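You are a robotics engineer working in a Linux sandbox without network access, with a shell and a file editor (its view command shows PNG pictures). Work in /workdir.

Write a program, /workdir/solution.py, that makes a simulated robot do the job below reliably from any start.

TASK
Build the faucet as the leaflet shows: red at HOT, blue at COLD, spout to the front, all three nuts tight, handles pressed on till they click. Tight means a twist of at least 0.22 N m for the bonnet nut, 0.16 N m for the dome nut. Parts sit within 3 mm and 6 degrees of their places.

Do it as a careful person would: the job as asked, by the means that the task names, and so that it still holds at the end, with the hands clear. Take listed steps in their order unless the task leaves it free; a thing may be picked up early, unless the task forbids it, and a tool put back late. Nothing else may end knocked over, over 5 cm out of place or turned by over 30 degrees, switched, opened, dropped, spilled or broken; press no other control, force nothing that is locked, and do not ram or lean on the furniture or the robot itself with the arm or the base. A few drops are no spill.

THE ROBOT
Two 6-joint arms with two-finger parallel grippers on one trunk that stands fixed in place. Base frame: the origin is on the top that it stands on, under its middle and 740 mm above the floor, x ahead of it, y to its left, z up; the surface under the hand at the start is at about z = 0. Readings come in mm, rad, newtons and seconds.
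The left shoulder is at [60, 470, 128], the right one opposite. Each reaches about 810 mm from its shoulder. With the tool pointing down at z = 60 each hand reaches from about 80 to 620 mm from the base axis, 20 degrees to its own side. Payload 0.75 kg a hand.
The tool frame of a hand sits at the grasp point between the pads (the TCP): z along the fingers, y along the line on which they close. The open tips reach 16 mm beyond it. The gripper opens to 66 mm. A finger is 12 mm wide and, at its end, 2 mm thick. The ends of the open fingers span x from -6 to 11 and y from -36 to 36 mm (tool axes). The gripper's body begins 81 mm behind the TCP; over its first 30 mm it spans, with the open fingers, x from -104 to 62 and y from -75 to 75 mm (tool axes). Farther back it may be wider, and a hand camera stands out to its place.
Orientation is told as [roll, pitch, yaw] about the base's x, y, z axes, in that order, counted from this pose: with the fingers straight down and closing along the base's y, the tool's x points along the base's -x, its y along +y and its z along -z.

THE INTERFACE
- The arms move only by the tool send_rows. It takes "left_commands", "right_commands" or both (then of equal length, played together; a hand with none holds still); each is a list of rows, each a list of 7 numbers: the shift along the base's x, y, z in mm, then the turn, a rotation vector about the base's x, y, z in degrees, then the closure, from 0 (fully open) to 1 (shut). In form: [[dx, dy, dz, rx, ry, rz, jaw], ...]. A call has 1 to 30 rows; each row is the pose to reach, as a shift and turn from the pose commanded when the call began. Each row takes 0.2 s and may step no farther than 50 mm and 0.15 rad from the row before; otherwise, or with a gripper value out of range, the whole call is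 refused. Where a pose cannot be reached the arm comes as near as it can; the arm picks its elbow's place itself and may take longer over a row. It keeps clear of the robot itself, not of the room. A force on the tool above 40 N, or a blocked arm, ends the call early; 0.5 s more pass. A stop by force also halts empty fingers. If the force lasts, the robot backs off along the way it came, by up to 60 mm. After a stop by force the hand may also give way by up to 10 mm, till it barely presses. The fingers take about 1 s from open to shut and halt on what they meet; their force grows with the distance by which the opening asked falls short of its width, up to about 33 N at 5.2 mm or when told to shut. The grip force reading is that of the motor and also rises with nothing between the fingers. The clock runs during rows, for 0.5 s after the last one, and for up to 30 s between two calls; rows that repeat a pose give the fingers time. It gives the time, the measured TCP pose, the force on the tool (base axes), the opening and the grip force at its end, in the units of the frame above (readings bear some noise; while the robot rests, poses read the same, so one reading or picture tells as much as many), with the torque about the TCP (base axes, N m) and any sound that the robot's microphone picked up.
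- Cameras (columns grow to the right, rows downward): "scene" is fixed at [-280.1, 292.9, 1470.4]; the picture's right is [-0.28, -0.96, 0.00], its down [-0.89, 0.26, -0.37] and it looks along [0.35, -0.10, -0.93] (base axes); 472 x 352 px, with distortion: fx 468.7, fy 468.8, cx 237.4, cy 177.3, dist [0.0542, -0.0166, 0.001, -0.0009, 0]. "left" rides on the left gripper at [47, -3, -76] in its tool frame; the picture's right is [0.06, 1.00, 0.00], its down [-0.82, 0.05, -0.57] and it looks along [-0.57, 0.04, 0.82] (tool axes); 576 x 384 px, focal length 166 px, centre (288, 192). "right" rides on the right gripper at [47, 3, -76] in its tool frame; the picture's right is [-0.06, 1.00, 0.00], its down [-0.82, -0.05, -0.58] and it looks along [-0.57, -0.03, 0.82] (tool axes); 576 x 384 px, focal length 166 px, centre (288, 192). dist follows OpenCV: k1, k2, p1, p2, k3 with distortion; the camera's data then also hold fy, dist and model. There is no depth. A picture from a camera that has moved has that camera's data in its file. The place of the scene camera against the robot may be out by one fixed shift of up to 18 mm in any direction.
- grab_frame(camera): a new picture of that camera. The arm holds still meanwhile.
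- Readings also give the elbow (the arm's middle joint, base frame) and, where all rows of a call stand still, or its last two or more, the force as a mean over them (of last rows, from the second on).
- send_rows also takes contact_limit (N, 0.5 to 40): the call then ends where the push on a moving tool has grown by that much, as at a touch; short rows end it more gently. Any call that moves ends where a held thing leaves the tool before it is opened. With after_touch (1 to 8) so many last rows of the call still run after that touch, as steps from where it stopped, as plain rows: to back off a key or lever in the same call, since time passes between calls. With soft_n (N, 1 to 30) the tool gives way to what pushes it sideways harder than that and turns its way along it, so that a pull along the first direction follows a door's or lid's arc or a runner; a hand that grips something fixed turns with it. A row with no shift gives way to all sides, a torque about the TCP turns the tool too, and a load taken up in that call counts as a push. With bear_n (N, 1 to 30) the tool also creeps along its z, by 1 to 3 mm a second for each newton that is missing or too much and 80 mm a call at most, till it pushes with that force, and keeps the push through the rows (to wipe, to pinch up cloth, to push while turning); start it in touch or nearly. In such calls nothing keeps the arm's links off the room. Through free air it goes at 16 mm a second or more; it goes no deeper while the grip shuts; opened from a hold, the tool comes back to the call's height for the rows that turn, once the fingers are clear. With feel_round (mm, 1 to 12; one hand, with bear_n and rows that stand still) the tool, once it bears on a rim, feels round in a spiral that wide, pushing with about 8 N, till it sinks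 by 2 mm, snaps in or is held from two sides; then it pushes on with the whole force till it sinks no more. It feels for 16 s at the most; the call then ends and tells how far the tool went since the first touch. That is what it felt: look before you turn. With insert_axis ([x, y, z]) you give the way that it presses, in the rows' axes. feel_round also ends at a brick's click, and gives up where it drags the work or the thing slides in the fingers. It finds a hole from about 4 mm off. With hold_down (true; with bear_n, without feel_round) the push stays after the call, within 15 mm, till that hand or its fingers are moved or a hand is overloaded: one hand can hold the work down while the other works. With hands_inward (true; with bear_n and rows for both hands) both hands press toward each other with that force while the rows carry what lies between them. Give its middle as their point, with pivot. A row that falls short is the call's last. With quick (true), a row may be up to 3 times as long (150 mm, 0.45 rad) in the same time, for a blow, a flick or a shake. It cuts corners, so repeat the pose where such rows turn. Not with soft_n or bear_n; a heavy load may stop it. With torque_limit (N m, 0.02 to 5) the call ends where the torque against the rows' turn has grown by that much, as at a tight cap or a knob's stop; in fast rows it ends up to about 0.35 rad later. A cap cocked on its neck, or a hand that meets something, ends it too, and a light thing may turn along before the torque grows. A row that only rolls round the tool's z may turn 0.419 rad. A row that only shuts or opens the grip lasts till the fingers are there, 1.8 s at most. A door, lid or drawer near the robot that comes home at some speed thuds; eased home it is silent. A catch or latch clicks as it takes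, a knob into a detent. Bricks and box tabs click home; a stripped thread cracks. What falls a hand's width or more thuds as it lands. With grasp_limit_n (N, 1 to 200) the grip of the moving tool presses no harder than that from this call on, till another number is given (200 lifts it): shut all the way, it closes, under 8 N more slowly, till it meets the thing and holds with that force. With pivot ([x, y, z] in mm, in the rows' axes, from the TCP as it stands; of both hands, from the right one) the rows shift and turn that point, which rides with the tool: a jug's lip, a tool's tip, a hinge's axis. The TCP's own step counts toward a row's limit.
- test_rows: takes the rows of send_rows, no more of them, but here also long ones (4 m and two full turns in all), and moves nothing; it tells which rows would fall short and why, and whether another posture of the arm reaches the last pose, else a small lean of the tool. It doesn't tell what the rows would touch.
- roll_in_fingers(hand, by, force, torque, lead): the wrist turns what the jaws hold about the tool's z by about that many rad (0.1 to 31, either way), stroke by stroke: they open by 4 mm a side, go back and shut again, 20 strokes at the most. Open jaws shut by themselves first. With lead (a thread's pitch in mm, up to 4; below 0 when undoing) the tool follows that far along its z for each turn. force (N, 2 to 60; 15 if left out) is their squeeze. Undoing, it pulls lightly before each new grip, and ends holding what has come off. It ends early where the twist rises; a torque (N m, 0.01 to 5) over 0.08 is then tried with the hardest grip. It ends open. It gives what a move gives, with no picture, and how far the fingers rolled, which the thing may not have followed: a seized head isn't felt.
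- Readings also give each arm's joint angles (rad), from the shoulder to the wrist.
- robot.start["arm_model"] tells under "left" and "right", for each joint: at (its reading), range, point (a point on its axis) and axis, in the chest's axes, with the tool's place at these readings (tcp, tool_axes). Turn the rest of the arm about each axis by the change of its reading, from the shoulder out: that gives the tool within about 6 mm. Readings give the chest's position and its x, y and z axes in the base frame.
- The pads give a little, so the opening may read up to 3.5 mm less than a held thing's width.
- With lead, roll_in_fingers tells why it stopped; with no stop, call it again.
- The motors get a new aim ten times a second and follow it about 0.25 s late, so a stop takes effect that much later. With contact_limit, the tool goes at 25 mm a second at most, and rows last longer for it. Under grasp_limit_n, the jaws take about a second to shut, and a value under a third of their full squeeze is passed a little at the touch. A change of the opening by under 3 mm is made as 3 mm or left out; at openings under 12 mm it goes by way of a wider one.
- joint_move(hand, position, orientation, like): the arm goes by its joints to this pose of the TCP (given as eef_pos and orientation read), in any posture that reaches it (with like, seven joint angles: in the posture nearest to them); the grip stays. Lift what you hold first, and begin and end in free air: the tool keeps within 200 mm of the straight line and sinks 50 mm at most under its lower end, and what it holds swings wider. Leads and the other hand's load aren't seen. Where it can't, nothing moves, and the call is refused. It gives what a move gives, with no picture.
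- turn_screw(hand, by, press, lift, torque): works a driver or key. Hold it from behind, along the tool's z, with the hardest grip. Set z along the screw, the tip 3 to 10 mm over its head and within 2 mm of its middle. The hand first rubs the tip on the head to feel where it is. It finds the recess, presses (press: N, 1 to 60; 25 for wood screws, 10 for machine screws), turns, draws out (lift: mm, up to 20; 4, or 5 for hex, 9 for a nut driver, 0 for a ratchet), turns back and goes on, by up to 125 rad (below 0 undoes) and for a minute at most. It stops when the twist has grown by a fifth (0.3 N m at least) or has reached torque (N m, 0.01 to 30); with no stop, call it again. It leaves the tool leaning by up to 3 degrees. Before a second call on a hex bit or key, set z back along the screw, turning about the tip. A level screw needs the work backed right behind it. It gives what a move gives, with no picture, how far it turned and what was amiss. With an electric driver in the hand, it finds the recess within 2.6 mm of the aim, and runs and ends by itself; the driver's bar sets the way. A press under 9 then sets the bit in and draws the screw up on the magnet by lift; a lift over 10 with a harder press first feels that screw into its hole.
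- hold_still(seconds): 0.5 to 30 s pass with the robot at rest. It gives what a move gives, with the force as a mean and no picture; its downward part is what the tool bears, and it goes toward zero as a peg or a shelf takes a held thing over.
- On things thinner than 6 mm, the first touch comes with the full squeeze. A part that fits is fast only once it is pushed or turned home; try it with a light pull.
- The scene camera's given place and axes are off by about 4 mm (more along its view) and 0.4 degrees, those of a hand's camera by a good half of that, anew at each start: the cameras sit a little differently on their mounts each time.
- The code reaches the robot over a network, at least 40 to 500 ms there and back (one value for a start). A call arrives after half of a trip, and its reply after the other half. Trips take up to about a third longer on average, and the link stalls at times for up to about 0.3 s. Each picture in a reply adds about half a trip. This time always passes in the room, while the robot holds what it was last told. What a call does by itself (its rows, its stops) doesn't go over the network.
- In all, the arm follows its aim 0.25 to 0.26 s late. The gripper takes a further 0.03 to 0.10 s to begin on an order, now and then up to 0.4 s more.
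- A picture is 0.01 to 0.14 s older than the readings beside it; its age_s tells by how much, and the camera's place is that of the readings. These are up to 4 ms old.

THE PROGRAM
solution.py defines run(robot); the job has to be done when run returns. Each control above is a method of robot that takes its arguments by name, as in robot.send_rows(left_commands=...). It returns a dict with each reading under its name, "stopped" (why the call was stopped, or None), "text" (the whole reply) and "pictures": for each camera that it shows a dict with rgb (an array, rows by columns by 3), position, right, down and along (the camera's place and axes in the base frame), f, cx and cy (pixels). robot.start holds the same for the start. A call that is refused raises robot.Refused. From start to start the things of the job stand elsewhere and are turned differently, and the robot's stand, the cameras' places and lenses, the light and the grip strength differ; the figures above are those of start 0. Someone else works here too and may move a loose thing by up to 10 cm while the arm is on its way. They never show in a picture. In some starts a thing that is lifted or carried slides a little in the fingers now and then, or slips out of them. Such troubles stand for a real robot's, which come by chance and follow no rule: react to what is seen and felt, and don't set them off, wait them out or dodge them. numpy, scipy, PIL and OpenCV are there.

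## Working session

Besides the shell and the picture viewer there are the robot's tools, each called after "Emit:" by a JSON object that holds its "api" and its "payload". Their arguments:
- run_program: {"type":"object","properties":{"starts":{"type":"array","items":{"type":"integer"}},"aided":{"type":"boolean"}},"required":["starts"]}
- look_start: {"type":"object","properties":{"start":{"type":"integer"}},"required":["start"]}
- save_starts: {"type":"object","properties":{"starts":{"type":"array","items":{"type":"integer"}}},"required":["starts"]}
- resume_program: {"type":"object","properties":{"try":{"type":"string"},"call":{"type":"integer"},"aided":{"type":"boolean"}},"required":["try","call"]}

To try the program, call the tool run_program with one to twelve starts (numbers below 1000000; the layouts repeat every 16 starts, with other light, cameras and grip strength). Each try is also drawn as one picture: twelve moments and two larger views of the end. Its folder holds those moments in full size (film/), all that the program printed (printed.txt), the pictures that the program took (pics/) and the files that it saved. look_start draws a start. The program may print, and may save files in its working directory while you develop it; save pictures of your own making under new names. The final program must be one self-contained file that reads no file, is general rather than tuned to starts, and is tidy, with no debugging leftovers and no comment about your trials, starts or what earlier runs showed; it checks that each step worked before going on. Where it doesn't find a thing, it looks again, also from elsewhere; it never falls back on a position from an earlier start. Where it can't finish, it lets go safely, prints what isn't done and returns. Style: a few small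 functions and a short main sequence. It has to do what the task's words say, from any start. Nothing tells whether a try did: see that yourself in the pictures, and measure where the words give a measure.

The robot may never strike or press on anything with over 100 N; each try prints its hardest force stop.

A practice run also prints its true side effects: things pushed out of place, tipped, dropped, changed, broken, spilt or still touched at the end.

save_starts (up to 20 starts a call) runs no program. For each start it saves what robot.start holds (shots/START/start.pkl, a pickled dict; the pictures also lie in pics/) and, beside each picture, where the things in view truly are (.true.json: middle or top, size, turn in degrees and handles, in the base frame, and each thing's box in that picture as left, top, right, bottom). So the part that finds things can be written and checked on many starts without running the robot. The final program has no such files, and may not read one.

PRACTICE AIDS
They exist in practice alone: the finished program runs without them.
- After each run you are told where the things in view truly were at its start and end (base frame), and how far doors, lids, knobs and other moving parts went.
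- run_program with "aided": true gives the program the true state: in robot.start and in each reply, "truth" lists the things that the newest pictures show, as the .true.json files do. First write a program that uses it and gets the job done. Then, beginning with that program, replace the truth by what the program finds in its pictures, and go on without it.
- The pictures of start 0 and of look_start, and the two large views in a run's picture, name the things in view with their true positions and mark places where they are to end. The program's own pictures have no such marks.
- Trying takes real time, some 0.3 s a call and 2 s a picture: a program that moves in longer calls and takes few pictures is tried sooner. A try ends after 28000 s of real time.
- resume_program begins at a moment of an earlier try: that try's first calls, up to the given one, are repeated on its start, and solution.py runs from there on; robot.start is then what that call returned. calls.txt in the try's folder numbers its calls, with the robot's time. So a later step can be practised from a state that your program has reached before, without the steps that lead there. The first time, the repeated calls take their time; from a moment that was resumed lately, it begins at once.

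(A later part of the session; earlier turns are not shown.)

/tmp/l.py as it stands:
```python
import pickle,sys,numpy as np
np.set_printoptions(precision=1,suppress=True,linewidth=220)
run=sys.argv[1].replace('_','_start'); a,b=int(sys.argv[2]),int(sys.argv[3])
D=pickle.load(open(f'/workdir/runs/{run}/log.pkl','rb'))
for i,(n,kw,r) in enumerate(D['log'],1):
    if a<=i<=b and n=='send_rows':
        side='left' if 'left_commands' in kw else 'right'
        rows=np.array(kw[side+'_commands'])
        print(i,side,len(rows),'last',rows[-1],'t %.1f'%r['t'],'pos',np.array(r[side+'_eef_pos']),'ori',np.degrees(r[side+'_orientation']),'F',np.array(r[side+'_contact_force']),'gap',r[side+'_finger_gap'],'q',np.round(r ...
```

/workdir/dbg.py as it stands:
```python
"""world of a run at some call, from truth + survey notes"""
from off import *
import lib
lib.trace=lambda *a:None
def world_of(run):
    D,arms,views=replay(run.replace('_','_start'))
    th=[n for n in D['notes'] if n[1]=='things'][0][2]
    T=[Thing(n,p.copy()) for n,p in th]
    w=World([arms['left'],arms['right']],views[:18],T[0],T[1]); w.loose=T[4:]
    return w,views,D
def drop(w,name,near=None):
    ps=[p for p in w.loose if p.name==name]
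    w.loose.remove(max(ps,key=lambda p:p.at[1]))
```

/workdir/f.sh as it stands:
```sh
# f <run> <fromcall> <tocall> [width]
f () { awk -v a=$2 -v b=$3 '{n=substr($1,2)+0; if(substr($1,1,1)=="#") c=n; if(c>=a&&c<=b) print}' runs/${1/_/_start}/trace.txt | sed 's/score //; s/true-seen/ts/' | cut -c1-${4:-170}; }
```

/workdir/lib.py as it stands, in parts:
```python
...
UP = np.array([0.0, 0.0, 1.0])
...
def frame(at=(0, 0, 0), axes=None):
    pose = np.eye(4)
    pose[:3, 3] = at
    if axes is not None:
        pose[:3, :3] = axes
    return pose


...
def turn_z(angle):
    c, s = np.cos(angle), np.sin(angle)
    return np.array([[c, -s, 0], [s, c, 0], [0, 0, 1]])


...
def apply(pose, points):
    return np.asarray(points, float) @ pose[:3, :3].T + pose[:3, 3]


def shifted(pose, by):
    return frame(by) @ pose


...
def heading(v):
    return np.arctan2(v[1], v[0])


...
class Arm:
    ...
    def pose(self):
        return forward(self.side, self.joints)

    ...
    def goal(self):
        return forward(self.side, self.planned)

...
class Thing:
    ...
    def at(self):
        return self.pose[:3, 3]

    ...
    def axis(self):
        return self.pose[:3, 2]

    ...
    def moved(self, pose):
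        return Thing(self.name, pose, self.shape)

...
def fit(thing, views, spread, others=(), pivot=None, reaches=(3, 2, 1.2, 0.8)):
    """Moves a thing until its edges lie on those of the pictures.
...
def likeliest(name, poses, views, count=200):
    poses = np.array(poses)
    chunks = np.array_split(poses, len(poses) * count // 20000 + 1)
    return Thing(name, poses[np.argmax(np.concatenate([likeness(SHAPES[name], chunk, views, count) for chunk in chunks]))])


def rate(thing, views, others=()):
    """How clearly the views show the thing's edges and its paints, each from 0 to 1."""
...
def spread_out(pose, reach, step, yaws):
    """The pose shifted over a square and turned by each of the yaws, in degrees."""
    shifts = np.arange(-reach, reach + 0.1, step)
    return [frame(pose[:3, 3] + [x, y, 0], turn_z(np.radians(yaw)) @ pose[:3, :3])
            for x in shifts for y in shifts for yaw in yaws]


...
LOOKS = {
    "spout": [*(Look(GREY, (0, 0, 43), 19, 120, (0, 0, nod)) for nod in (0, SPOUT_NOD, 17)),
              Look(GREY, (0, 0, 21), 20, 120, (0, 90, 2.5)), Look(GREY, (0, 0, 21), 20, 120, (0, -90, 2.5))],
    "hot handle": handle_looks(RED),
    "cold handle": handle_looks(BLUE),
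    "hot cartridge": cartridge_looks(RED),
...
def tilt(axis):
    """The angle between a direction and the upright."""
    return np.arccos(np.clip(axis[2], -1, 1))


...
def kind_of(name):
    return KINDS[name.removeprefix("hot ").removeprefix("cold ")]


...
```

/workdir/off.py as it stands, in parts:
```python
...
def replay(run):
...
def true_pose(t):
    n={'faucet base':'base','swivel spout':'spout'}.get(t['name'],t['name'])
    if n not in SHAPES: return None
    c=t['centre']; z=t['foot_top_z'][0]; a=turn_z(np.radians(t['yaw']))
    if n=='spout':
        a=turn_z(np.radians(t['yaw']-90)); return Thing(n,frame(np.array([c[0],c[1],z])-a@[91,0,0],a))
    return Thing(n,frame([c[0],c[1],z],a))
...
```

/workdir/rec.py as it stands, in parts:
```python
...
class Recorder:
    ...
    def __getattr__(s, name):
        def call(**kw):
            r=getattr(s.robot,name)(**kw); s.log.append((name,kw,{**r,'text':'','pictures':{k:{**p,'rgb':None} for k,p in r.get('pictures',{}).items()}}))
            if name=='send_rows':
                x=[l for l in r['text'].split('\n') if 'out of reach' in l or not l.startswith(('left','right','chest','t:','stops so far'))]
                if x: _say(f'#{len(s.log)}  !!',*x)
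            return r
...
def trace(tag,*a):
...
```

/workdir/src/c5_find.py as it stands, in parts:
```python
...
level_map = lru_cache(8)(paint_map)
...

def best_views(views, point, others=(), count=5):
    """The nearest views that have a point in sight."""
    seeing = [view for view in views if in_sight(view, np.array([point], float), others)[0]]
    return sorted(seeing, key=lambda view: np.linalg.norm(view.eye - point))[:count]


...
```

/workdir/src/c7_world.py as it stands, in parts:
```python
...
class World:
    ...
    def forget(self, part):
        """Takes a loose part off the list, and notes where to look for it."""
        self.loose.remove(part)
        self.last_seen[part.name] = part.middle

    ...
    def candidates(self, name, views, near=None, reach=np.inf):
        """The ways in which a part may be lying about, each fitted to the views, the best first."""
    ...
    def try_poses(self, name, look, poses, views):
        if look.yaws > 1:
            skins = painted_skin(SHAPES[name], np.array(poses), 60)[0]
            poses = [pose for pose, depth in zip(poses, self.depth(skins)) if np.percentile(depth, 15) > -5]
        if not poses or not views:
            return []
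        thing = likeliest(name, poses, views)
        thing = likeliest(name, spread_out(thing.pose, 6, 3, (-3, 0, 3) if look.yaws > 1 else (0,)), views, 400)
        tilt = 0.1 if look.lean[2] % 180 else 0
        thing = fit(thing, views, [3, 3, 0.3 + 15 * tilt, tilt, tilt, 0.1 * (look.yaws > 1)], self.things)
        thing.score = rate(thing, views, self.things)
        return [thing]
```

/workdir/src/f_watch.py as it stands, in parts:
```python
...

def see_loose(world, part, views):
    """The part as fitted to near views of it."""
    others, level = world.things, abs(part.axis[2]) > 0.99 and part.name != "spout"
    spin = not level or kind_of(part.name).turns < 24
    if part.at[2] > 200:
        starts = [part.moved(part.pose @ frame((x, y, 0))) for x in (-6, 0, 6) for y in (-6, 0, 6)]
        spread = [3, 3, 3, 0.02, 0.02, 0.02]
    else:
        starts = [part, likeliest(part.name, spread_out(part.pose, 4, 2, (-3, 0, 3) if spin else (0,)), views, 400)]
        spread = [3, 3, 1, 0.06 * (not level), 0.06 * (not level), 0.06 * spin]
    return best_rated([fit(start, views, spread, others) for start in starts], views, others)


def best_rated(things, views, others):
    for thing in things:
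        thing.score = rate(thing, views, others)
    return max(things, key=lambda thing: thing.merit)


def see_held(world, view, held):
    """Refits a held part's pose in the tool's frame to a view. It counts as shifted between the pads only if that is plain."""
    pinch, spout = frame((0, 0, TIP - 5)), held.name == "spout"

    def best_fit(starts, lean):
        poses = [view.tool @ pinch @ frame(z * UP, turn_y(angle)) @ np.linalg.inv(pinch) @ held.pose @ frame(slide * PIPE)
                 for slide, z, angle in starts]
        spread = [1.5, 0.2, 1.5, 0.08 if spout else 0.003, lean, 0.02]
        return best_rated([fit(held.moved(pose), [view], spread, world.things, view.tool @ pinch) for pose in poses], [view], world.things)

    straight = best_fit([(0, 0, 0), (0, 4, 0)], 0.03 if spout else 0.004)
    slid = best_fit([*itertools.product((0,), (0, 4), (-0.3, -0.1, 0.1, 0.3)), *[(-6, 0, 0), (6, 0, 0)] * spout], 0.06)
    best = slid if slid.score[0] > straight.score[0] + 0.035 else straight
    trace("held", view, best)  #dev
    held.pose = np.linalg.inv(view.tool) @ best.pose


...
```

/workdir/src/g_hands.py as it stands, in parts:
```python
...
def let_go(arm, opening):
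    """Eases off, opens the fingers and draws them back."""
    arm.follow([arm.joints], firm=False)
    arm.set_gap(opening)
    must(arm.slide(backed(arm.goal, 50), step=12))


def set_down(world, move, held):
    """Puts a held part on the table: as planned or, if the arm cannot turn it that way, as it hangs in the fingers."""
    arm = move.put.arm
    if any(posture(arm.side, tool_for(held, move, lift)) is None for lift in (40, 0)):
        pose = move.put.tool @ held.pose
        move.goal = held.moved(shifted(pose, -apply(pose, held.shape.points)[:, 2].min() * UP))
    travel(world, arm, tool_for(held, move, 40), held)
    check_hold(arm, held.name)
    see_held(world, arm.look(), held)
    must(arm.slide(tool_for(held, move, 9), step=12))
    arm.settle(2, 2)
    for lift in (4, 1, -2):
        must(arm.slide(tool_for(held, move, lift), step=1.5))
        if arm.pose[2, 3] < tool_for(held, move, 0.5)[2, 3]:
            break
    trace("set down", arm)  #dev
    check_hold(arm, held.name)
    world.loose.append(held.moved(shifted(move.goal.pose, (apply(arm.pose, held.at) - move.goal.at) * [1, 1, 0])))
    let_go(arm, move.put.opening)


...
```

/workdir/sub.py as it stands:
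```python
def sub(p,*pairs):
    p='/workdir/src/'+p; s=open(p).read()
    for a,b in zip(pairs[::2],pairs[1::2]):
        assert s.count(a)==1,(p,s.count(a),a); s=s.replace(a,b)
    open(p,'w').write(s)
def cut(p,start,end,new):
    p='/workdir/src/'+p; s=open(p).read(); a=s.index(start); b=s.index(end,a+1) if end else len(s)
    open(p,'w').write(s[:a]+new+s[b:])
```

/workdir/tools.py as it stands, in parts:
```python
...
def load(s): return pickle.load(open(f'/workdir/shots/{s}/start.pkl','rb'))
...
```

```bash
cd /workdir && sed -i "s/'stops so far'))\]/'stops so far','hardest press'))]/" rec.py && sed -i "s/| sed 's\/score/| grep -v '!! hardest press' | sed 's\/score/" f.sh && . ./f.sh; f 024_80 408 476 150; ./py /tmp/l.py 024_80 442 449 | cut -c1-260; ./py - <<'EOF'
import pickle,numpy as np
D=pickle.load(open('runs/024_start80/log.pkl','rb'))
for i in range(440,449):
    r=D['log'][i][2]
    if 'left_elbow' in r: print(i+1,r['left_elbow'])
EOF
```

```text
#408 move: spout left cost 15.7 at [344.  105.7  31.8] to [124.1 205.2  70.9] tilts 52 27 cpu 132
#410 loose: spout [378.2  33.3  20.1] tilt 79 yaw 139.4 0.61/0.99 ts [-5.1 -1.5 -7.5] foot -9 tilt 90 yaw 142
#412 loose: spout [375.6  28.9  14.9] tilt 73 yaw 137.2 0.64/0.99 ts [-5.2  2.  -5.8] foot -9 tilt 90 yaw 142
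#416 shut: [348.  106.9  28.2] miss [ 0.6  0.4 -1.4] F [-1.   1.9  2. ] Tz 0.02 q6 0.87 gap 16.7
#418 held: spout [371.6  26.4  62.6] tilt 75 yaw 138.7 0.64/1.00 hand [-71.6  -2.8  46.7] ts [-2.   4.1 -0.8] foot 38 tilt 90 yaw 145
#420 base: base [122.7 204.7   0.7] tilt 0 yaw 89.9 0.57/0.56 ts [  0.3  -0.7 -20.2] foot 0 tilt 0 yaw 91
#420 held: spout [119.7 207.1 142.8] tilt 5 yaw -0.1 0.62/0.99 hand [-73.1  -1.8  44.8] ts [ 3.1 -1.3  1.3] foot 124 tilt 17 yaw 91
#420 offset: [-4.3  2.5 72.1]
#424 base: base [122.8 204.8   0.7] tilt 0 yaw 89.9 0.59/0.61 ts [  0.2  -0.8 -20.2] foot 0 tilt 0 yaw 91
#424 held: spout [122.5 206.8 122.1] tilt 3 yaw -0.1 0.62/0.99 hand [-74.8  -1.4  41.9] ts [ 2.5 -1.1  2. ] foot 113 tilt 14 yaw 91
#424 offset: [-1.6  2.  51.4]
#429 base: base [122.7 205.3   1.2] tilt 0 yaw 89.9 0.61/0.64 ts [  0.3  -1.3 -20.7] foot 0 tilt 0 yaw 91
#429 held: spout [116.6 207.5 120. ] tilt 2 yaw -1.4 0.64/1.00 hand [-82.9  -1.5  40. ] ts [ 9.6 -0.8  5.8] foot 114 tilt 13 yaw 88
#429 offset: [-7.5  2.2 48.9]
#431 base: base [122.8 206.    1.6] tilt 0 yaw 90.0 0.53/0.41 ts [  0.2  -2.  -21.1] foot 0 tilt 0 yaw 91
#431 held: spout [124.4 203.7 120.2] tilt 2 yaw 0.4 0.65/1.00 hand [-83.   -1.5  40.3] ts [8.4 0.  6.3] foot 122 tilt 10 yaw 90
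#431 offset: [ 0.2 -2.3 48.6]
#432 lower: [196.2 216.9 172.7] miss [-0.6 -1.1  0.4] F [ 2.6 -4.2 -0.7] Tz -0.07 q6 2.70 gap 16.7
#433 held: spout [123.8 205.1 116.2] tilt 3 yaw -0.2 0.65/0.99 hand [-83.5  -1.7  40.6] ts [ 9.6 -0.4  6.3] foot 120 tilt 10 yaw 89
#434 lower: [195.8 217.5 171.7] miss [-1.1 -0.5  2.4] F [ 2.9 -2.6  0.1] Tz -0.09 q6 2.70 gap 16.7
#435 held: spout [123.3 205.3 115.3] tilt 3 yaw 0.0 0.65/0.99 hand [-83.8  -1.7  40.5] ts [10.   0.   6.4] foot 119 tilt 10 yaw 89
#436 lower: [197.8 216.9 166.8] miss [ 0.9 -1.1  0.5] F [ 1.  -0.2  2.1] Tz -0.05 q6 2.70 gap 16.7
#437 held: spout [121.8 207.2 116.2] tilt 3 yaw -1.2 0.66/1.00 hand [-85.6  -1.3  34.2] ts [10.   0.1  6.6] foot 104 tilt 13 yaw 88
#438 lower: [197.8 217.5 166. ] miss [ 1.  -0.5  2.7] F [ 4.1 -3.7  0.8] Tz -0.01 q6 2.71 gap 16.7
#439 held: spout [121.6 208.  116.4] tilt 3 yaw -1.4 0.66/1.00 hand [-85.8  -1.1  32.7] ts [ 9.9 -0.1  6.1] foot 102 tilt 13 yaw 87
#440 lower: [197.3 218.6 155.9] miss [ 0.5  0.6 -2.4] F [-0.5  1.4  0. ] Tz -0.05 q6 2.74 gap 16.5
#441 held: spout [115.  228.9 125.5] tilt 21 yaw -14.2 0.52/0.95 hand [-88.6  -3.4   5.7] ts [10.2 -3.8  0.8] foot 32 tilt 40 yaw 58
#442 base: base [123.3 204.6   1.5] tilt 0 yaw 89.8 0.53/0.54 ts [ -0.3  -0.6 -21. ] foot 0 tilt 0 yaw 91
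#442 held: spout [115.5 227.2 122.4] tilt 22 yaw -14.4 0.57/0.96 hand [-88.6  -3.7   9.3] ts [ 9.8 -1.2  5.2] foot 32 tilt 40 yaw 58
#442 offset: [-9.2 22.6 50.8]
#444 base: base [122.4 204.7   1.6] tilt 0 yaw 90.0 0.53/0.58 ts [  0.6  -0.7 -21.1] foot 0 tilt 0 yaw 91
#444 held: spout [116.6 225.8 141.3] tilt 21 yaw -14.0 0.57/0.97 hand [-88.8  -3.4  10.1] ts [ 9.6 -1.5  5.5] foot 53 tilt 40 yaw 58
#444 offset: [-7.7 21.1 69.7]
#445  !! the left upper arm leant on something, up to 25 N stopped in row 7 (left hand): the arm was blocked (upper arm on something outside); the com
#446  !! the left upper arm leant on something, up to 50 N hardest press of base, trunk or arm so far: 49 N stopped in row 6 (left hand): the arm was 
#447 held: spout [121.1 201.8 139.7] tilt 5 yaw -2.4 0.60/0.93 hand [-87.9  -4.5  14.7] ts [ 3.7  4.2 10.7] foot 109 tilt 24 yaw 75
#450 held: spout [414.8  67.2  58.5] tilt 71 yaw -178.6 0.56/0.84 hand [-88.5  -3.3  20.5] ts [-5.1 11.2 11.3] foot 23 tilt 89 yaw -160
#455 set down: [349.7 121.4  58.6] miss [0.9 0.6 3.4] F [-0.5  0.8  1.1] Tz -0.14 q6 0.02 gap 16.5
#458 mishap: spout stopped in row 7 (left hand): the arm was blocked (upper arm on something outside); the commanded pose is now the measured one

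#458 move: spout left cost 14.4 at [340.  106.4  32.2] to [122.4 204.7  71.6] tilts 46 27 cpu 179
#460 loose: spout [415.3  69.2  16.7] tilt 74 yaw -179.0 0.60/0.97 ts [ 0.8 -8.9 -9.5] foot -9 tilt 90 yaw -171
#462 loose: spout [417.1  67.5  16.2] tilt 79 yaw -179.4 0.62/0.87 ts [ -1.9  -8.7 -10. ] foot -9 tilt 90 yaw -171
#470 shut: [346.8 106.1  32.9] miss [ 2.2 -0.4  1.1] F [-1.6  2.   1.3] Tz -0.06 q6 0.87 gap 0.0
#473 mishap: spout the fingers do not hold it
443 left 5 last [ 0.2 -0.8 27.9 -1.2 -1.  -0.1  1. ] t 892.6 pos [197.6 219.7 176.7] ori [ 36.2  13.2 175.7] F [ 2.  -1.3 -5.9] gap 16.5 q [0.87, -0.6, 0.0, 2.43, 0.43, 0.75, -2.65]  []
445 left 7 last [-12.4  14.3   5.6  -7.3 -20.5  16.    1. ] t 895.8 pos [187.  232.3 181. ] ori [  44.1   28.6 -167. ] F [-1.4  2.3 -2.6] gap 16.5 q [1.33, -0.78, 0.0, 2.61, -0.66, 0.58, -1.37] stopped in row 7 (left hand): the arm was blocked (upper arm on so
446 left 7 last [-2.9 -1.  37.9 -1.4 -0.6 -1.4  1. ] t 897.9 pos [185.8 227.1 195.7] ori [  43.4   28.7 -168.7] F [-0.2  0.8 -0.7] gap 16.5 q [1.33, -0.78, 0.0, 2.55, -0.58, 0.61, -1.47] stopped in row 6 (left hand): the arm was blocked (upper arm on something
448 left 29 last [ 145.3 -101.9  -67.9   -5.1   97.7  131.8    1. ] t 922.5 pos [328.5 126.  122.7] ori [-29.1   8.2 -35.1] F [-5.4  4.3 -2.6] gap 16.5 q [0.68, 0.35, 0.0, 1.54, 0.52, 1.39, -0.03]  ['hardest press of base, trunk or arm so far', 'stops so far']
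449 left 5 last [ 23.6  -6.1 -18.2   0.5  11.1  10.5   1. ] t 924.1 pos [352.3 120.  104.2] ori [-34.2  17.8 -25.4] F [-6.4  4.4 -2.2] gap 16.5 q [0.61, 0.48, 0.0, 1.45, 0.65, 1.44, 0.1]  ['hardest press of base, trunk or arm so far', 'stops so far']
443 [-18.0, 562.1, 408.9]
445 [20.0, 633.8, 383.1]
446 [18.9, 632.9, 383.9]
448 [182.9, 370.0, 390.0]
449 [216.2, 361.0, 367.0]
```

```bash
cd /workdir && cat show.py; . ./f.sh; f 024_80 386 408 150; for r in 024_95 023_79 023_64; do echo $r; grep "spout" runs/${r/_/_start}/trace.txt | grep -v survey | sed 's/score //; s/true-seen/ts/' | cut -c1-150 | head -14; done; ./py show.py a 024_80:410:110 024_80:412:110 024_80:418:110 024_80:420:110 024_80:429:110 024_80:460:110
```

```text
"""show.py out run:call[:half] ... : crops with the fitted model of that call"""
from off import *
import sys
ims=[];cache={}
for a in sys.argv[2:]:
    run,call,*h=a.split(':'); run=glob.glob(f'/workdir/runs/{run.replace("_","_start")}')[0].split('/')[-1]
    if run not in cache: cache[run]=replay(run)
    D,arms,views=cache[run]; v=max((v for v in views if v.call<=int(call)),key=lambda v:v.call)
    fits=[n for n in D['notes'] if n[1]=='fit' and n[3]==v.call]
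    if not fits or h==['full']: ims.append(cv2.resize(v.rgb,(600,400))[:,100:500] if h!=['full'] else cv2.resize(v.rgb,(400,400))); continue
    n=fits[-1]; th=Thing(n[4],n[5]); half=float(h[0]) if h else th.shape.size*1.8
    ims+=[crop(v,th.middle,half,400)[0],overlay(v,th.shape,th.pose,th.middle,half,400)]
save(sys.argv[1],sheet([cv2.resize(i,(300,300)) for i in ims],4,1))
#386 base: base [124.1 205.2   0.9] tilt 0 yaw 90.1 0.74/0.92 ts [ -1.1  -1.2 -20.4] foot 0 tilt 0 yaw 91
#386 inspect: bearing ring [124.2 205.1  67.2] tilt 0 yaw 0.1 0.81/0.93 ts [-1.2 -1.1 -1.2] foot 66 tilt 0 yaw -27

#386 move: spout left cost 8.6 at [367.  608.8  24.6] to [376.8  29.5  18.8] tilts 12 12 cpu 113
#388 loose: spout [440.1 583.9  12.3] tilt 86 yaw -174.7 0.73/0.99 ts [-7.7  1.6 -1.7] foot -9 tilt 90 yaw -175
#390 loose: spout [439.8 582.3  14.3] tilt 90 yaw -175.6 0.75/0.98 ts [-7.9  1.5 -1.5] foot -9 tilt 90 yaw -175
#396 shut: [365.  609.3  24.7] miss [-0.9 -1.4 -0.2] F [-0.3  0.5  4.5] Tz 0.00 q6 0.75 gap 16.7
#398 held: spout [440.2 582.8  65.1] tilt 84 yaw -175.8 0.74/0.99 hand [-79.6  -2.2   4.7] ts [-7.2  3.  -0.9] foot 40 tilt 89 yaw -164
#401 held: spout [375.6  27.9  58.3] tilt 77 yaw 142.1 0.70/0.97 hand [-79.9  -1.9   5.5] ts [-1.   4.   0.4] foot 32 tilt 84 yaw -154
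#405 set down: [341.4 100.   30.5] miss [ 0.7  0.5 -0.8] F [ 0.6 -0.2  0.9] Tz 0.01 q6 0.13 gap 16.7

#408 move: spout left cost 15.7 at [344.  105.7  31.8] to [124.1 205.2  70.9] tilts 52 27 cpu 132
024_95
#385 move: spout left cost 8.3 at [313.9 563.2  25.2] to [182.8 124.6  19.4] tilts 6 6 cpu 107
#387 loose: spout [256.  507.4  19.8] tilt 89 yaw 18.9 0.76/1.00 ts [-1.6  1.4 -0.9] foot -9 tilt 90 yaw -161
#389 loose: spout [255.9 507.4  20.7] tilt 91 yaw 18.9 0.74/1.00 ts [-1.5  1.4 -0.6] foot -9 tilt 90 yaw -161
#394 held: spout [255.2 506.6  70.1] tilt 85 yaw 19.2 0.76/1.00 hand [-79.7   2.1   8.3] ts [-0.5  1.   1.3] foot 43 tilt 90 yaw -162
#396 held: spout [181.9 124.6  61.5] tilt 84 yaw 19.0 0.69/1.00 hand [-79.8   2.3   8.7] ts [-0.5  0.2  3. ] foot 40 tilt 91 yaw -121
#404 move: spout left cost 20.0 at [240.3 185.2  28.4] to [220.6  52.8  68.6] tilts 34 54 cpu 120
#406 loose: spout [183.3 123.9  17.8] tilt 88 yaw 20.7 0.80/0.96 ts [ 0.4 -0.4 -1. ] foot -9 tilt 90 yaw -160
#408 loose: spout [183.1 124.   18.6] tilt 89 yaw 20.6 0.81/0.96 ts [ 0.4 -0.2 -0.2] foot -9 tilt 90 yaw -160
#416 held: spout [177.7 118.3  71.4] tilt 88 yaw 20.1 0.75/1.00 hand [-72.8   1.6  46.4] ts [ 3.1  2.1 -0.7] foot 42 tilt 90 yaw -152
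#418 held: spout [215.2  45.6 143.9] tilt 2 yaw 91.0 0.73/1.00 hand [-73.2   2.   46.4] ts [-0.7  4.4  1.5] foot 137 tilt 2 yaw -178
#425 held: spout [218.   51.6 118.6] tilt 3 yaw 92.5 0.70/0.99 hand [-73.9   2.1  46.4] ts [-1.4  4.6  1.5] foot 119 tilt 2 yaw -176
#428 held: spout [219.   52.4 118.5] tilt 2 yaw 92.9 0.71/0.99 hand [-74.3   2.2  46.7] ts [-1.1  4.8  1.6] foot 119 tilt 2 yaw -175
#431 held: spout [219.4  52.1 117.5] tilt 3 yaw 93.2 0.73/0.99 hand [-74.4   2.5  47. ] ts [-1.6  5.2  2.4] foot 119 tilt 2 yaw -175
#433 held: spout [219.1  52.1 114.2] tilt 2 yaw 93.0 0.70/0.99 hand [-74.5   2.8  47.1] ts [-1.5  5.1  1.8] foot 116 tilt 2 yaw -175
023_79
#386 move: spout left cost 10.8 at [315.2 562.1  27. ] to [182.7 124.7  19.3] tilts 20 20 cpu 102
#388 loose: spout [256.1 507.8  17.9] tilt 86 yaw 18.9 0.71/1.00 ts [-1.8  1.  -0.3] foot -9 tilt 90 yaw -161
#390 loose: spout [254.6 507.4  17.6] tilt 87 yaw 18.4 0.72/0.99 ts [-0.9  2.  -1.2] foot -9 tilt 90 yaw -161
#397 held: spout [252.5 505.1  67.5] tilt 89 yaw 19.7 0.72/1.00 hand [-82.    3.2   9. ] ts [ 1.9  1.7 -1.7] foot 41 tilt 90 yaw -161
#399 held: spout [181.3 124.7  57.6] tilt 83 yaw 17.6 0.66/1.00 hand [-82.1   2.7  10.1] ts [ 1.2  2.  -3.1] foot 27 tilt 87 yaw 166
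#406 move: spout left cost 20.0 at [239.8 184.2  29. ] to [221.5  52.3  69.4] tilts 35 54 cpu 114
#408 loose: spout [186.1 125.7  19.1] tilt 89 yaw 20.4 0.77/0.98 ts [-0.8 -0.8 -1.6] foot -9 tilt 90 yaw -160
#410 loose: spout [186.1 125.7  19.5] tilt 90 yaw 20.3 0.80/0.98 ts [-1.  -0.7 -1.1] foot -9 tilt 90 yaw -160
#417 held: spout [188.2 125.   69.6] tilt 89 yaw 21.0 0.74/1.00 hand [-69.8   2.1  44.9] ts [-0.2 -0.7 -2.3] foot 41 tilt 90 yaw -149
#419 held: spout [219.   47.9 143.6] tilt 1 yaw 92.4 0.74/1.00 hand [-69.6   2.6  45.4] ts [-2.5 -0.5 -1.1] foot 136 tilt 2 yaw -176
#425 held: spout [221.1  51.4 120.1] tilt 0 yaw 93.7 0.72/1.00 hand [-69.2   2.7  45.2] ts [-1.9 -0.2 -0.9] foot 115 tilt 1 yaw -175
#434 held: spout [221.1  52.7  95. ] tilt 0 yaw 94.4 0.73/1.00 hand [-69.1   2.9  43.9] ts [-2.1 -1.6 -1.5] foot 89 tilt 1 yaw -175
#439 inspect: spout [221.5  52.2  85.6] tilt 2 yaw 91.3 0.76/0.95 ts [ 0.7  0.7 -0.9] foot 74 tilt 4 yaw -179
#465 inspect: spout [221.8  52.1  69.7] tilt 1 yaw 93.5 0.73/0.99 ts [-0.9 -0.3  0.3] foot 63 tilt 2 yaw -176
023_64
#383 move: spout left cost 8.5 at [366.8 609.4  24.5] to [336.1  49.1  18.9] tilts 11 11 cpu 113
#385 loose: spout [436.3 582.8  16.9] tilt 84 yaw -175.8 0.72/0.98 ts [-4.4  1.1 -1.1] foot -9 tilt 90 yaw -175
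#387 loose: spout [435.8 582.   18. ] tilt 89 yaw -176.3 0.73/0.99 ts [-4.3  0.8 -1. ] foot -9 tilt 90 yaw -175
#395 held: spout [436.1 578.3  66.1] tilt 88 yaw -177.3 0.70/1.00 hand [-80.3  -3.2   6.8] ts [-6.3  1.9 -1.3] foot 39 tilt 90 yaw 173
#398 held: spout [336.4  48.2  57.1] tilt 79 yaw 141.9 0.71/0.99 hand [-80.8  -3.3   7.2] ts [ 0.6  2.4 -1.4] foot 28 tilt 82 yaw -147
#404 move: spout left cost 16.1 at [303.1 125.7  30.9] to [119.4 204.5  71.4] tilts 52 27 cpu 131
#406 loose: spout [335.7  49.8  14.7] tilt 78 yaw 137.1 0.67/0.98 ts [-6.4 -0.4 -6.8] foot -9 tilt 90 yaw 143
#408 loose: spout [335.5  50.3  16.9] tilt 85 yaw 139.2 0.72/0.97 ts [-3.3  0.  -4.4] foot -9 tilt 90 yaw 143
#414 held: spout [333.6  48.7  64.3] tilt 87 yaw 141.9 0.80/1.00 hand [-72.3  -1.   44.3] ts [-2.3  2.5 -1.5] foot 40 tilt 90 yaw 145
#416 held: spout [118.7 207.5 140.9] tilt 3 yaw -1.6 0.78/0.99 hand [-72.8  -1.8  43.4] ts [ 0.5 -1.   0.1] foot 134 tilt 4 yaw 88
#421 held: spout [118.2 204.9 120.8] tilt 1 yaw -0.8 0.76/0.99 hand [-73.1  -2.3  42.8] ts [ 1.  -0.5  0.9] foot 120 tilt 2 yaw 89
#424 held: spout [116.2 203.9 119.8] tilt 1 yaw -0.2 0.79/0.99 hand [-74.5  -2.6  43.3] ts [ 1.7 -0.8  1.7] foot 119 tilt 1 yaw 90
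#426 held: spout [116.1 203.4 119.3] tilt 0 yaw -0.4 0.78/0.99 hand [-75.4  -2.5  43.8] ts [ 2.9 -0.8  2.8] foot 120 tilt 0 yaw 89
#434 held: spout [115.7 204.3  94.9] tilt 3 yaw -0.6 0.76/0.99 hand [-76.3  -1.5  40. ] ts [ 3.3 -0.8  1.6] foot 84 tilt 3 yaw 89
```

View /workdir/v/a.png

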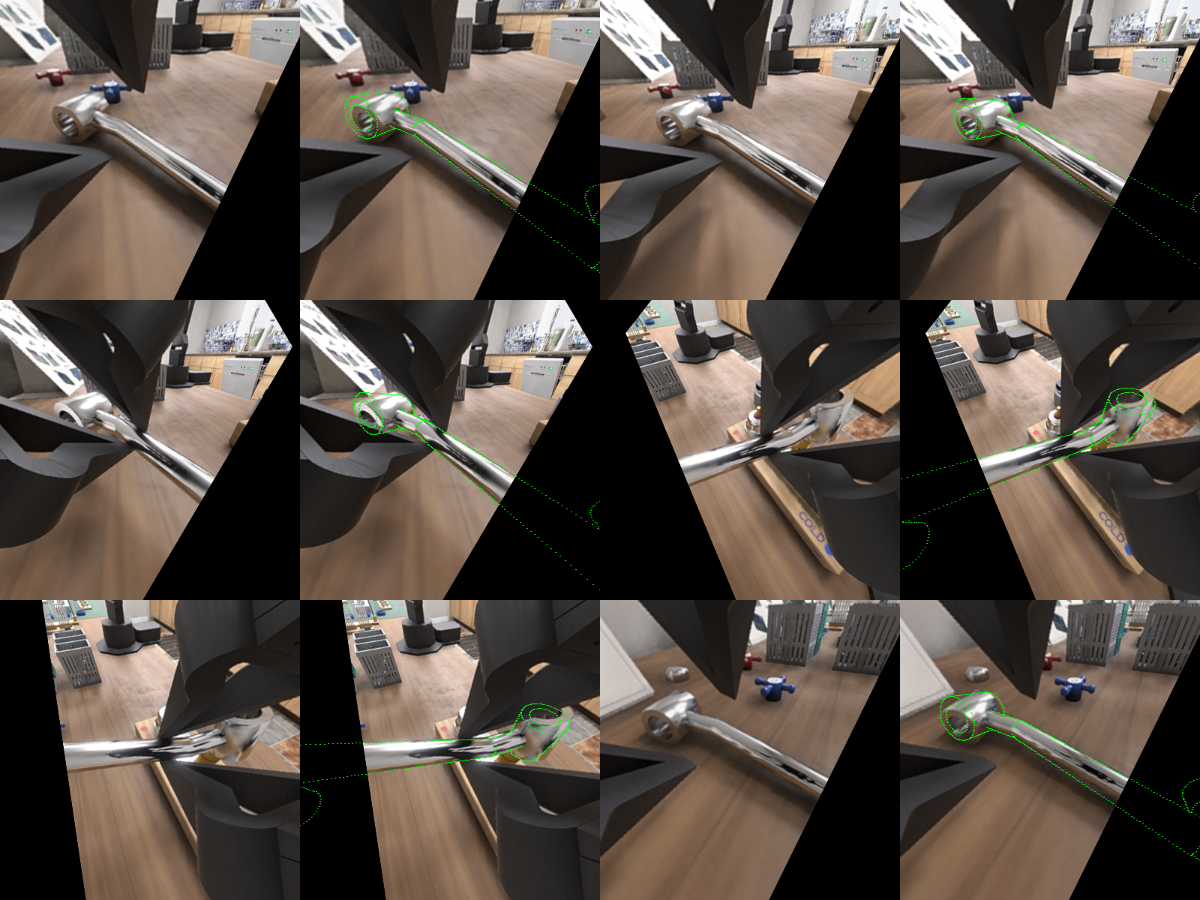

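```bash
cd /workdir && cat > /tmp/sx.py <<'EOF'
from off import *
import sys
def rest(part):
    opts=[]
    for look in LOOKS['spout']:
        axes=Rotation.from_euler("zxy", look.lean, degrees=True).as_matrix(); m=part.pose[:3,:3]@axes.T
        opts.append(turn_z(np.arctan2(m[1,0]-m[0,1],m[0,0]+m[1,1]))@axes)
    axes=max(opts,key=lambda a:np.trace(a.T@part.pose[:3,:3]))
    pinch=np.array([72,0,34.]); at=(apply(part.pose,pinch)-axes@pinch)*[1,1,0]-(part.shape.points@axes[2]).min()*UP
    return part.moved(frame(at,axes))
def desc(t,v):
    T=[x for x in v.truth if x['name']=='swivel spout'][0]
    return 'tilt %.0f pitch %.1f yaw %.1f z %.1f sc %.2f/%.2f ts %s'%(np.degrees(tilt(t.axis)),np.degrees(t.pose[2,0]),np.degrees(heading(t.pose[:3,0])),t.at[2],*t.score,T['centre']-t.middle)
for run in sys.argv[1:]:
    D,arms,views=replay(run.replace('_','_start')); V={v.call:v for v in views}
    th=[n for n in D['notes'] if n[1]=='things'][0][2]
    p=[Thing(n,q) for n,q in th if n=='spout'][0]; print(run,'survey tilt %.0f'%np.degrees(tilt(p.axis)),p.at)
    N=[n for n in D['notes'] if n[1]=='fit' and n[2]=='loose' and n[4]=='spout']
    for a,b in zip(N[::2],N[1::2]):
        vs=[V[a[3]],V[b[3]]]; t=Thing('spout',b[5],score=b[6]); print(' ',b[3],'logged',desc(t,vs[1]))
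        r=likeliest('spout',spread_out(rest(t).pose,12,3,range(-9,10,3)),vs,400)
        for sp in ([3,3,1,.005,.005,.06],[3,3,2,.06,.06,.06]):
            f=fit(r,vs,sp); f.score=rate(f,vs); print('       rest',desc(f,vs[1]))
EOF
./py /tmp/sx.py 024_80 023_64 023_48 024_95 023_79 021_63
```

```text
024_80 survey tilt 79 [442.9 586.6  12.6]
  390 logged tilt 90 pitch 1.9 yaw -175.6 z 14.3 sc 0.75/0.98 ts [-7.9  1.5 -1.5]
       rest tilt 90 pitch -2.5 yaw -176.3 z 19.3 sc 0.76/0.99 ts [-4.8  0.8  0.6]
       rest tilt 90 pitch -3.2 yaw -176.3 z 19.2 sc 0.77/0.99 ts [-4.9  0.8  1.6]
  412 logged tilt 73 pitch -3.8 yaw 137.2 z 14.9 sc 0.64/0.99 ts [-5.2  2.  -5.8]
       rest tilt 90 pitch -2.4 yaw 142.8 z 18.9 sc 0.62/0.97 ts [ 3.9 -4.8  0.8]
       rest tilt 87 pitch -4.3 yaw 144.2 z 17.3 sc 0.63/0.99 ts [ 5.6 -1.2  3.3]
  462 logged tilt 79 pitch 0.7 yaw -179.4 z 16.2 sc 0.62/0.87 ts [ -1.9  -8.7 -10. ]
       rest tilt 90 pitch -2.5 yaw -172.0 z 19.7 sc 0.73/0.95 ts [0.2 2.1 0.3]
       rest tilt 90 pitch -3.3 yaw -170.8 z 19.6 sc 0.75/1.00 ts [-0.4  4.2  1.8]
  481 logged tilt 91 pitch -3.1 yaw -172.3 z 19.5 sc 0.78/1.00 ts [-0.2  2.5  2.2]
       rest tilt 90 pitch -2.4 yaw -172.6 z 18.3 sc 0.78/1.00 ts [-0.5  2.2  1.6]
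       rest tilt 91 pitch -2.7 yaw -172.5 z 19.0 sc 0.78/1.00 ts [-0.7  2.6  2.2]
023_64 survey tilt 79 [442.5 586.4  13. ]
  387 logged tilt 89 pitch -1.3 yaw -176.3 z 18.0 sc 0.73/0.99 ts [-4.3  0.8 -1. ]
       rest tilt 90 pitch -2.5 yaw -177.1 z 18.9 sc 0.72/0.99 ts [-4.2  0.   1. ]
       rest tilt 89 pitch -2.7 yaw -177.0 z 18.5 sc 0.73/0.99 ts [-4.3  0.   1.3]
  408 logged tilt 85 pitch -0.3 yaw 139.2 z 16.9 sc 0.72/0.97 ts [-3.3  0.  -4.4]
       rest tilt 90 pitch -2.6 yaw 142.7 z 19.3 sc 0.77/0.95 ts [0.8 2.7 0.8]
       rest tilt 87 pitch -0.5 yaw 141.2 z 15.2 sc 0.76/1.00 ts [-1.3  3.7 -0.7]
023_48 survey tilt 83 [437.  583.2  17.5]
  392 logged tilt 88 pitch -1.5 yaw -176.2 z 16.4 sc 0.76/0.96 ts [-6.7  0.5  0.8]
       rest tilt 90 pitch -2.4 yaw -177.1 z 19.0 sc 0.75/0.98 ts [-4.3  0.1  0.8]
       rest tilt 89 pitch -2.1 yaw -176.4 z 16.8 sc 0.76/0.98 ts [-6.7  0.2  1.8]
  415 logged tilt 89 pitch -1.0 yaw -44.6 z 20.0 sc 0.75/0.96 ts [ 3.2  3.7 -3.1]
       rest tilt 90 pitch -2.3 yaw -42.2 z 20.1 sc 0.74/0.98 ts [ 0.2  0.5 -0.6]
       rest tilt 89 pitch -1.5 yaw -43.6 z 20.0 sc 0.75/0.98 ts [ 1.9  2.2 -2. ]
  445 logged tilt 90 pitch 0.1 yaw -44.0 z 17.6 sc 0.61/0.95 ts [-0.   0.5 -1.5]
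       rest tilt 90 pitch -2.3 yaw -43.9 z 18.5 sc 0.68/1.00 ts [-0.1  0.5  1. ]
       rest tilt 89 pitch -1.9 yaw -43.8 z 17.0 sc 0.68/1.00 ts [-0.1  0.5  1.6]
  466 logged tilt 90 pitch 0.2 yaw 87.5 z 17.1 sc 0.77/0.95 ts [ 0.2  3.  -1.5]
       rest tilt 90 pitch -2.3 yaw 88.9 z 18.1 sc 0.79/0.98 ts [1.9 2.2 1.6]
       rest tilt 89 pitch -1.2 yaw 88.5 z 16.2 sc 0.78/0.99 ts [1.9 3.2 1.1]
  509 logged tilt 91 pitch -0.1 yaw -138.7 z 18.5 sc 0.75/0.98 ts [ 0.3  0.1 -2. ]
       rest tilt 90 pitch -2.4 yaw -137.3 z 18.5 sc 0.76/1.00 ts [-0.1  1.9  1.3]
       rest tilt 90 pitch -2.6 yaw -137.1 z 18.1 sc 0.76/1.00 ts [-0.8  2.   1.9]
024_95 survey tilt 85 [256.1 508.4  18.8]
  389 logged tilt 91 pitch -2.2 yaw 18.9 z 20.7 sc 0.74/1.00 ts [-1.5  1.4 -0.6]
       rest tilt 90 pitch -2.5 yaw 18.9 z 19.9 sc 0.74/1.00 ts [-1.   1.8  0.2]
       rest tilt 92 pitch -3.6 yaw 19.2 z 20.9 sc 0.74/1.00 ts [-1.   1.5  2.1]
  408 logged tilt 89 pitch -1.7 yaw 20.6 z 18.6 sc 0.81/0.96 ts [ 0.4 -0.2 -0.2]
       rest tilt 90 pitch -2.5 yaw 20.3 z 18.8 sc 0.80/0.96 ts [0.3 0.4 1.2]
       rest tilt 90 pitch -3.2 yaw 19.8 z 18.9 sc 0.80/0.98 ts [-0.   0.9  2.3]
023_79 survey tilt 86 [256.1 508.8  17.3]
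  390 logged tilt 87 pitch -1.9 yaw 18.4 z 17.6 sc 0.72/0.99 ts [-0.9  2.  -1.2]
       rest tilt 90 pitch -2.5 yaw 21.1 z 20.1 sc 0.70/0.96 ts [-0.6 -1.  -0.1]
       rest tilt 90 pitch -3.5 yaw 21.5 z 20.9 sc 0.69/0.97 ts [-1.2 -1.6  0.9]
  410 logged tilt 90 pitch -1.6 yaw 20.3 z 19.5 sc 0.80/0.98 ts [-1.  -0.7 -1.1]
       rest tilt 90 pitch -2.5 yaw 19.8 z 19.5 sc 0.80/0.99 ts [-1.   0.4  0.5]
       rest tilt 90 pitch -1.7 yaw 20.2 z 19.2 sc 0.80/0.99 ts [-0.6  0.4 -0.4]
021_63 survey tilt 85 [255.9 508.   19.8]
  378 logged tilt 87 pitch -2.7 yaw 19.1 z 18.5 sc 0.76/1.00 ts [-1.1  1.2 -0.6]
       rest tilt 90 pitch -2.6 yaw 19.0 z 19.8 sc 0.77/1.00 ts [-0.3  2.   0.4]
       rest tilt 91 pitch -3.1 yaw 19.0 z 21.0 sc 0.76/1.00 ts [-0.7  1.5  1. ]
  395 logged tilt 89 pitch -0.7 yaw 18.6 z 17.5 sc 0.84/0.99 ts [ 0.7 -2.2 -1.2]
       rest tilt 90 pitch -2.4 yaw 17.4 z 18.7 sc 0.83/0.99 ts [-0.6 -1.1  1.1]
       rest tilt 89 pitch -2.5 yaw 17.5 z 18.4 sc 0.83/0.99 ts [-0.6 -1.2  1. ]
```

```bash
cd /workdir && cat > /tmp/e4.py <<'EOF'
from sub import *
cut('f_watch.py','def see_loose','def see_held','''def see_loose(world, part, views):
    """The part as fitted to near views of it."""
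    others, spout = world.things, part.name == "spout"
    leaning = spout or abs(part.axis[2]) < 0.99
    spin = leaning or kind_of(part.name).turns < 24
    if part.at[2] > 200:
        starts = [part.moved(part.pose @ frame((x, y, 0))) for x in (-6, 0, 6) for y in (-6, 0, 6)]
        return best_rated([fit(start, views, [3, 3, 3, 0.02, 0.02, 0.02], others) for start in starts], views, others)
    starts = [part, likeliest(part.name, spread_out(part.pose, 4, 2, (-3, 0, 3) if spin else (0,)), views, 400)]
    starts += [part.moved(part.pose @ frame((x, 0, 0))) for x in (-5, 5) if spout]
    return fit_resting(starts, views, [3, 3, 1, 0, 0, 0.06 * spin], others, leaning)


''')
sub('f_watch.py','''    def best_fit(starts, lean):''','''    def best_fit(starts, roll, lean):''',
'[1.5, 0.2, 1.5, 0.08 if spout else 0.003, lean, 0.02]','[1.5, 0.2, 1.5, roll if spout else 0.003, lean, 0.02]',
'(0, 4, 0)], 0.03 if','(0, 4, 0)], 0.01, 0.03 if','* spout], 0.06)','* spout], 0.08, 0.06)')
sub('c5_find.py','''def best_views(''','''def best_rated(things, views, others):
    for thing in things:
        thing.score = rate(thing, views, others)
    return max(things, key=lambda thing: thing.merit)


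def fit_resting(starts, views, spread, others, may_lean):
    """The best fit of a part from some poses at rest. It leans otherwise than they do only if that is plain."""
    kept = best_rated([fit(start, views, spread, others) for start in starts], views, others)
    if not may_lean:
        return kept
    free = best_rated([fit(start, views, np.add(spread, [0, 0, 1, 0.1, 0.1, 0]), others) for start in (kept, starts[0])], views, others)
    return free if free.score[0] > kept.score[0] + 0.04 else kept


def best_views(''')
sub('c7_world.py','''        tilt = 0.1 if look.lean[2] % 180 else 0
        thing = fit(thing, views, [3, 3, 0.3 + 15 * tilt, tilt, tilt, 0.1 * (look.yaws > 1)], self.things)
        thing.score = rate(thing, views, self.things)
        return [thing]
''','''        return [fit_resting([thing], views, [3, 3, 0.4, 0, 0, 0.1 * (look.yaws > 1)], self.things, look.lean[2] % 180)]
''')
sub('g_hands.py','''    world.loose.append(held.moved(shifted(move.goal.pose, (apply(arm.pose, held.at) - move.goal.at) * [1, 1, 0])))
    let_go(arm, move.put.opening)
''','''    part = held.moved(shifted(move.goal.pose, (apply(arm.pose, held.at) - move.goal.at) * [1, 1, 0]))
    world.loose.append(part)
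    let_go(arm, move.put.opening)
    if part.axis[2] < 0.99:
        world.forget(part)
''','''as it hangs in the fingers."""''','''as it hangs in the fingers.

    A part that does not stand upright may roll or tip, and has to be found anew."""''')
EOF
./py /tmp/e4.py && ./build.sh rec.py && cat > /tmp/sy.py <<'EOF'
from dbg import *
import sys,time
def desc(t,v):
    T=[x for x in v.truth if x['name'].endswith(t.name)]
    return '%s tilt %.0f pitch %.1f yaw %.1f z %.1f sc %.2f/%.2f '%(t.name,np.degrees(tilt(t.axis)),np.degrees(t.pose[2,0]),np.degrees(heading(t.pose[:3,0])),t.at[2],*t.score)+(str((T[0]['centre']-t.middle,T[0]['tilt'])) if T else '')
for run in sys.argv[1:]:
    w,views,D=world_of(run); V={v.call:v for v in views}; L=int(run[4:])%16
    name='spout' if L in(0,15,2) else 'cold cartridge'
    old=[p for p in w.loose if p.name==name][0]; w.loose.remove(old); t0=time.time()
    C=w.candidates(name,views[:18]); p=C[0]; print(run,'survey',desc(p,views[0]),'old tilt %.0f'%np.degrees(tilt(old.axis)),old.score,'%.0fs'%(time.time()-t0)); level_map.cache_clear()
    N=[n for n in D['notes'] if n[1]=='fit' and n[2] in('loose','held') and n[4]==name]
    vs=[]
    for n in N[:2]:
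        vs.append(V[n[3]]); p=see_loose(w,p,vs if name=='spout' else vs[-1:]); print('   ',n[3],desc(p,vs[-1]))
EOF
(./py /tmp/sy.py 024_80 023_64 024_95 024_82 023_66 > /tmp/o0 2>&1 & ./py /tmp/sy.py 023_79 024_84 024_89 024_94 023_68 023_78 > /tmp/o1 2>&1; wait; cat /tmp/o0 /tmp/o1)
```

```text
024_80 survey spout tilt 90 pitch -2.5 yaw -176.2 z 19.2 sc 0.68/0.99 (array([-5.3,  0.9,  0.7]), 90) old tilt 79 (0.0, 0.0) 16s
    388 spout tilt 90 pitch -2.5 yaw -176.2 z 19.2 sc 0.76/0.98 (array([-5.4,  1. ,  0.8]), 90)
    390 spout tilt 90 pitch -2.5 yaw -176.3 z 19.3 sc 0.76/0.99 (array([-4.9,  0.8,  0.7]), 90)
023_64 survey spout tilt 90 pitch -2.5 yaw -176.4 z 19.4 sc 0.68/0.99 (array([-5.8,  0.8,  0.6]), 90) old tilt 79 (0.0, 0.0) 14s
    385 spout tilt 90 pitch -2.5 yaw -177.6 z 18.9 sc 0.73/0.96 (array([-4.6, -0.7,  1. ]), 90)
    387 spout tilt 90 pitch -2.5 yaw -177.1 z 18.9 sc 0.72/0.99 (array([-4.2, -0. ,  1.1]), 90)
024_95 survey spout tilt 90 pitch -2.5 yaw 19.3 z 19.5 sc 0.72/0.98 (array([-1.4,  0.2,  0.5]), 90) old tilt 85 (0.0, 0.0) 12s
    387 spout tilt 90 pitch -2.5 yaw 18.9 z 19.8 sc 0.76/1.00 (array([-1.1,  1.7,  0.2]), 90)
    389 spout tilt 90 pitch -2.5 yaw 18.8 z 19.9 sc 0.74/1.00 (array([-1.1,  1.7,  0. ]), 90)
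024_82 survey spout tilt 17 pitch -16.5 yaw -80.6 z 24.5 sc 0.76/0.94 (array([ 0.1, -2.6, -1.5]), 17) old tilt 18 (0.0, 0.0) 26s
    361 spout tilt 17 pitch -16.5 yaw -80.0 z 23.9 sc 0.79/0.98 (array([ 1.9, -4.7, -1. ]), 17)
    363 spout tilt 17 pitch -16.5 yaw -80.1 z 23.7 sc 0.80/0.99 (array([ 2.1, -5.3, -0.8]), 17)
023_66 survey spout tilt 16 pitch -15.7 yaw -80.6 z 23.1 sc 0.72/0.90 (array([-0.1, -2.4, -1.6]), 17) old tilt 15 (0.0, 0.0) 26s
    372 spout tilt 16 pitch -15.7 yaw -80.1 z 22.9 sc 0.75/0.96 (array([ 1.3, -4.2, -1.4]), 17)
    374 spout tilt 16 pitch -15.7 yaw -80.2 z 22.7 sc 0.76/0.97 (array([ 1.8, -4.7, -1.2]), 17)
023_79 survey spout tilt 90 pitch -2.5 yaw 19.4 z 19.5 sc 0.72/0.99 (array([-1.5, -0.3,  0.5]), 90) old tilt 86 (0.0, 0.0) 12s
    388 spout tilt 90 pitch -2.5 yaw 19.1 z 19.5 sc 0.70/1.00 (array([-0.9,  1.3,  0.4]), 90)
    390 spout tilt 90 pitch -2.5 yaw 19.2 z 20.1 sc 0.70/1.00 (array([-1.5,  1. , -0.2]), 90)
024_84 survey cold cartridge tilt 104 pitch -55.6 yaw 144.1 z 15.1 sc 0.60/0.69 (array([ 1.2, -1.9, -0.2]), 104) old tilt 101 (0.0, 0.0) 4s
    71 cold cartridge tilt 104 pitch -55.6 yaw 144.5 z 15.1 sc 0.78/0.76 (array([ 0.9, -0.7, -0.2]), 104)
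    73 cold cartridge tilt 104 pitch -55.6 yaw 144.0 z 15.2 sc 0.75/0.76 (array([ 0.9, -0.9, -0.3]), 104)
024_89 survey cold cartridge tilt 104 pitch -55.6 yaw 85.9 z 15.1 sc 0.63/0.74 (array([ 6.8, -1.5, -0.2]), 104) old tilt 107 (0.0, 0.0) 4s
    72 cold cartridge tilt 104 pitch -55.6 yaw 86.3 z 15.1 sc 0.83/0.69 (array([ 6.1, -1.8, -0.2]), 104)
    74 cold cartridge tilt 104 pitch -55.6 yaw 87.2 z 14.7 sc 0.83/0.70 (array([ 5.9, -2.6,  0.2]), 104)
024_94 survey cold cartridge tilt 78 pitch -56.0 yaw 6.0 z 19.7 sc 0.50/0.69 (array([ 6.8, -0.2, -8.8]), 70) old tilt 75 (0.0, 0.0) 5s
    80 cold cartridge tilt 78 pitch -56.0 yaw 2.7 z 19.4 sc 0.64/0.77 (array([ 6.4, -2.6, -8.5]), 70)
    82 cold cartridge tilt 78 pitch -56.0 yaw 3.2 z 18.3 sc 0.65/0.81 (array([ 6.5, -2.3, -7.4]), 70)
023_68 survey cold cartridge tilt 104 pitch -55.6 yaw 143.8 z 15.2 sc 0.65/0.66 (array([ 1.2, -1.8, -0.3]), 104) old tilt 102 (0.0, 0.0) 4s
    73 cold cartridge tilt 104 pitch -55.6 yaw 143.5 z 15.3 sc 0.86/0.75 (array([ 0.7, -1.3, -0.4]), 104)
    75 cold cartridge tilt 104 pitch -55.6 yaw 143.3 z 15.6 sc 0.80/0.75 (array([ 0.8, -1.1, -0.7]), 104)
023_78 survey cold cartridge tilt 78 pitch -56.0 yaw 6.2 z 7.7 sc 0.51/0.77 (array([ 1.7, -1.5,  3.1]), 70) old tilt 76 (0.0, 0.0) 6s
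    75 cold cartridge tilt 78 pitch -56.0 yaw 5.8 z 7.8 sc 0.69/0.77 (array([ 3.4, -1.2,  3. ]), 70)
    77 cold cartridge tilt 78 pitch -56.0 yaw 6.7 z 7.8 sc 0.75/0.79 (array([ 3.7, -1.1,  3.1]), 70)
```

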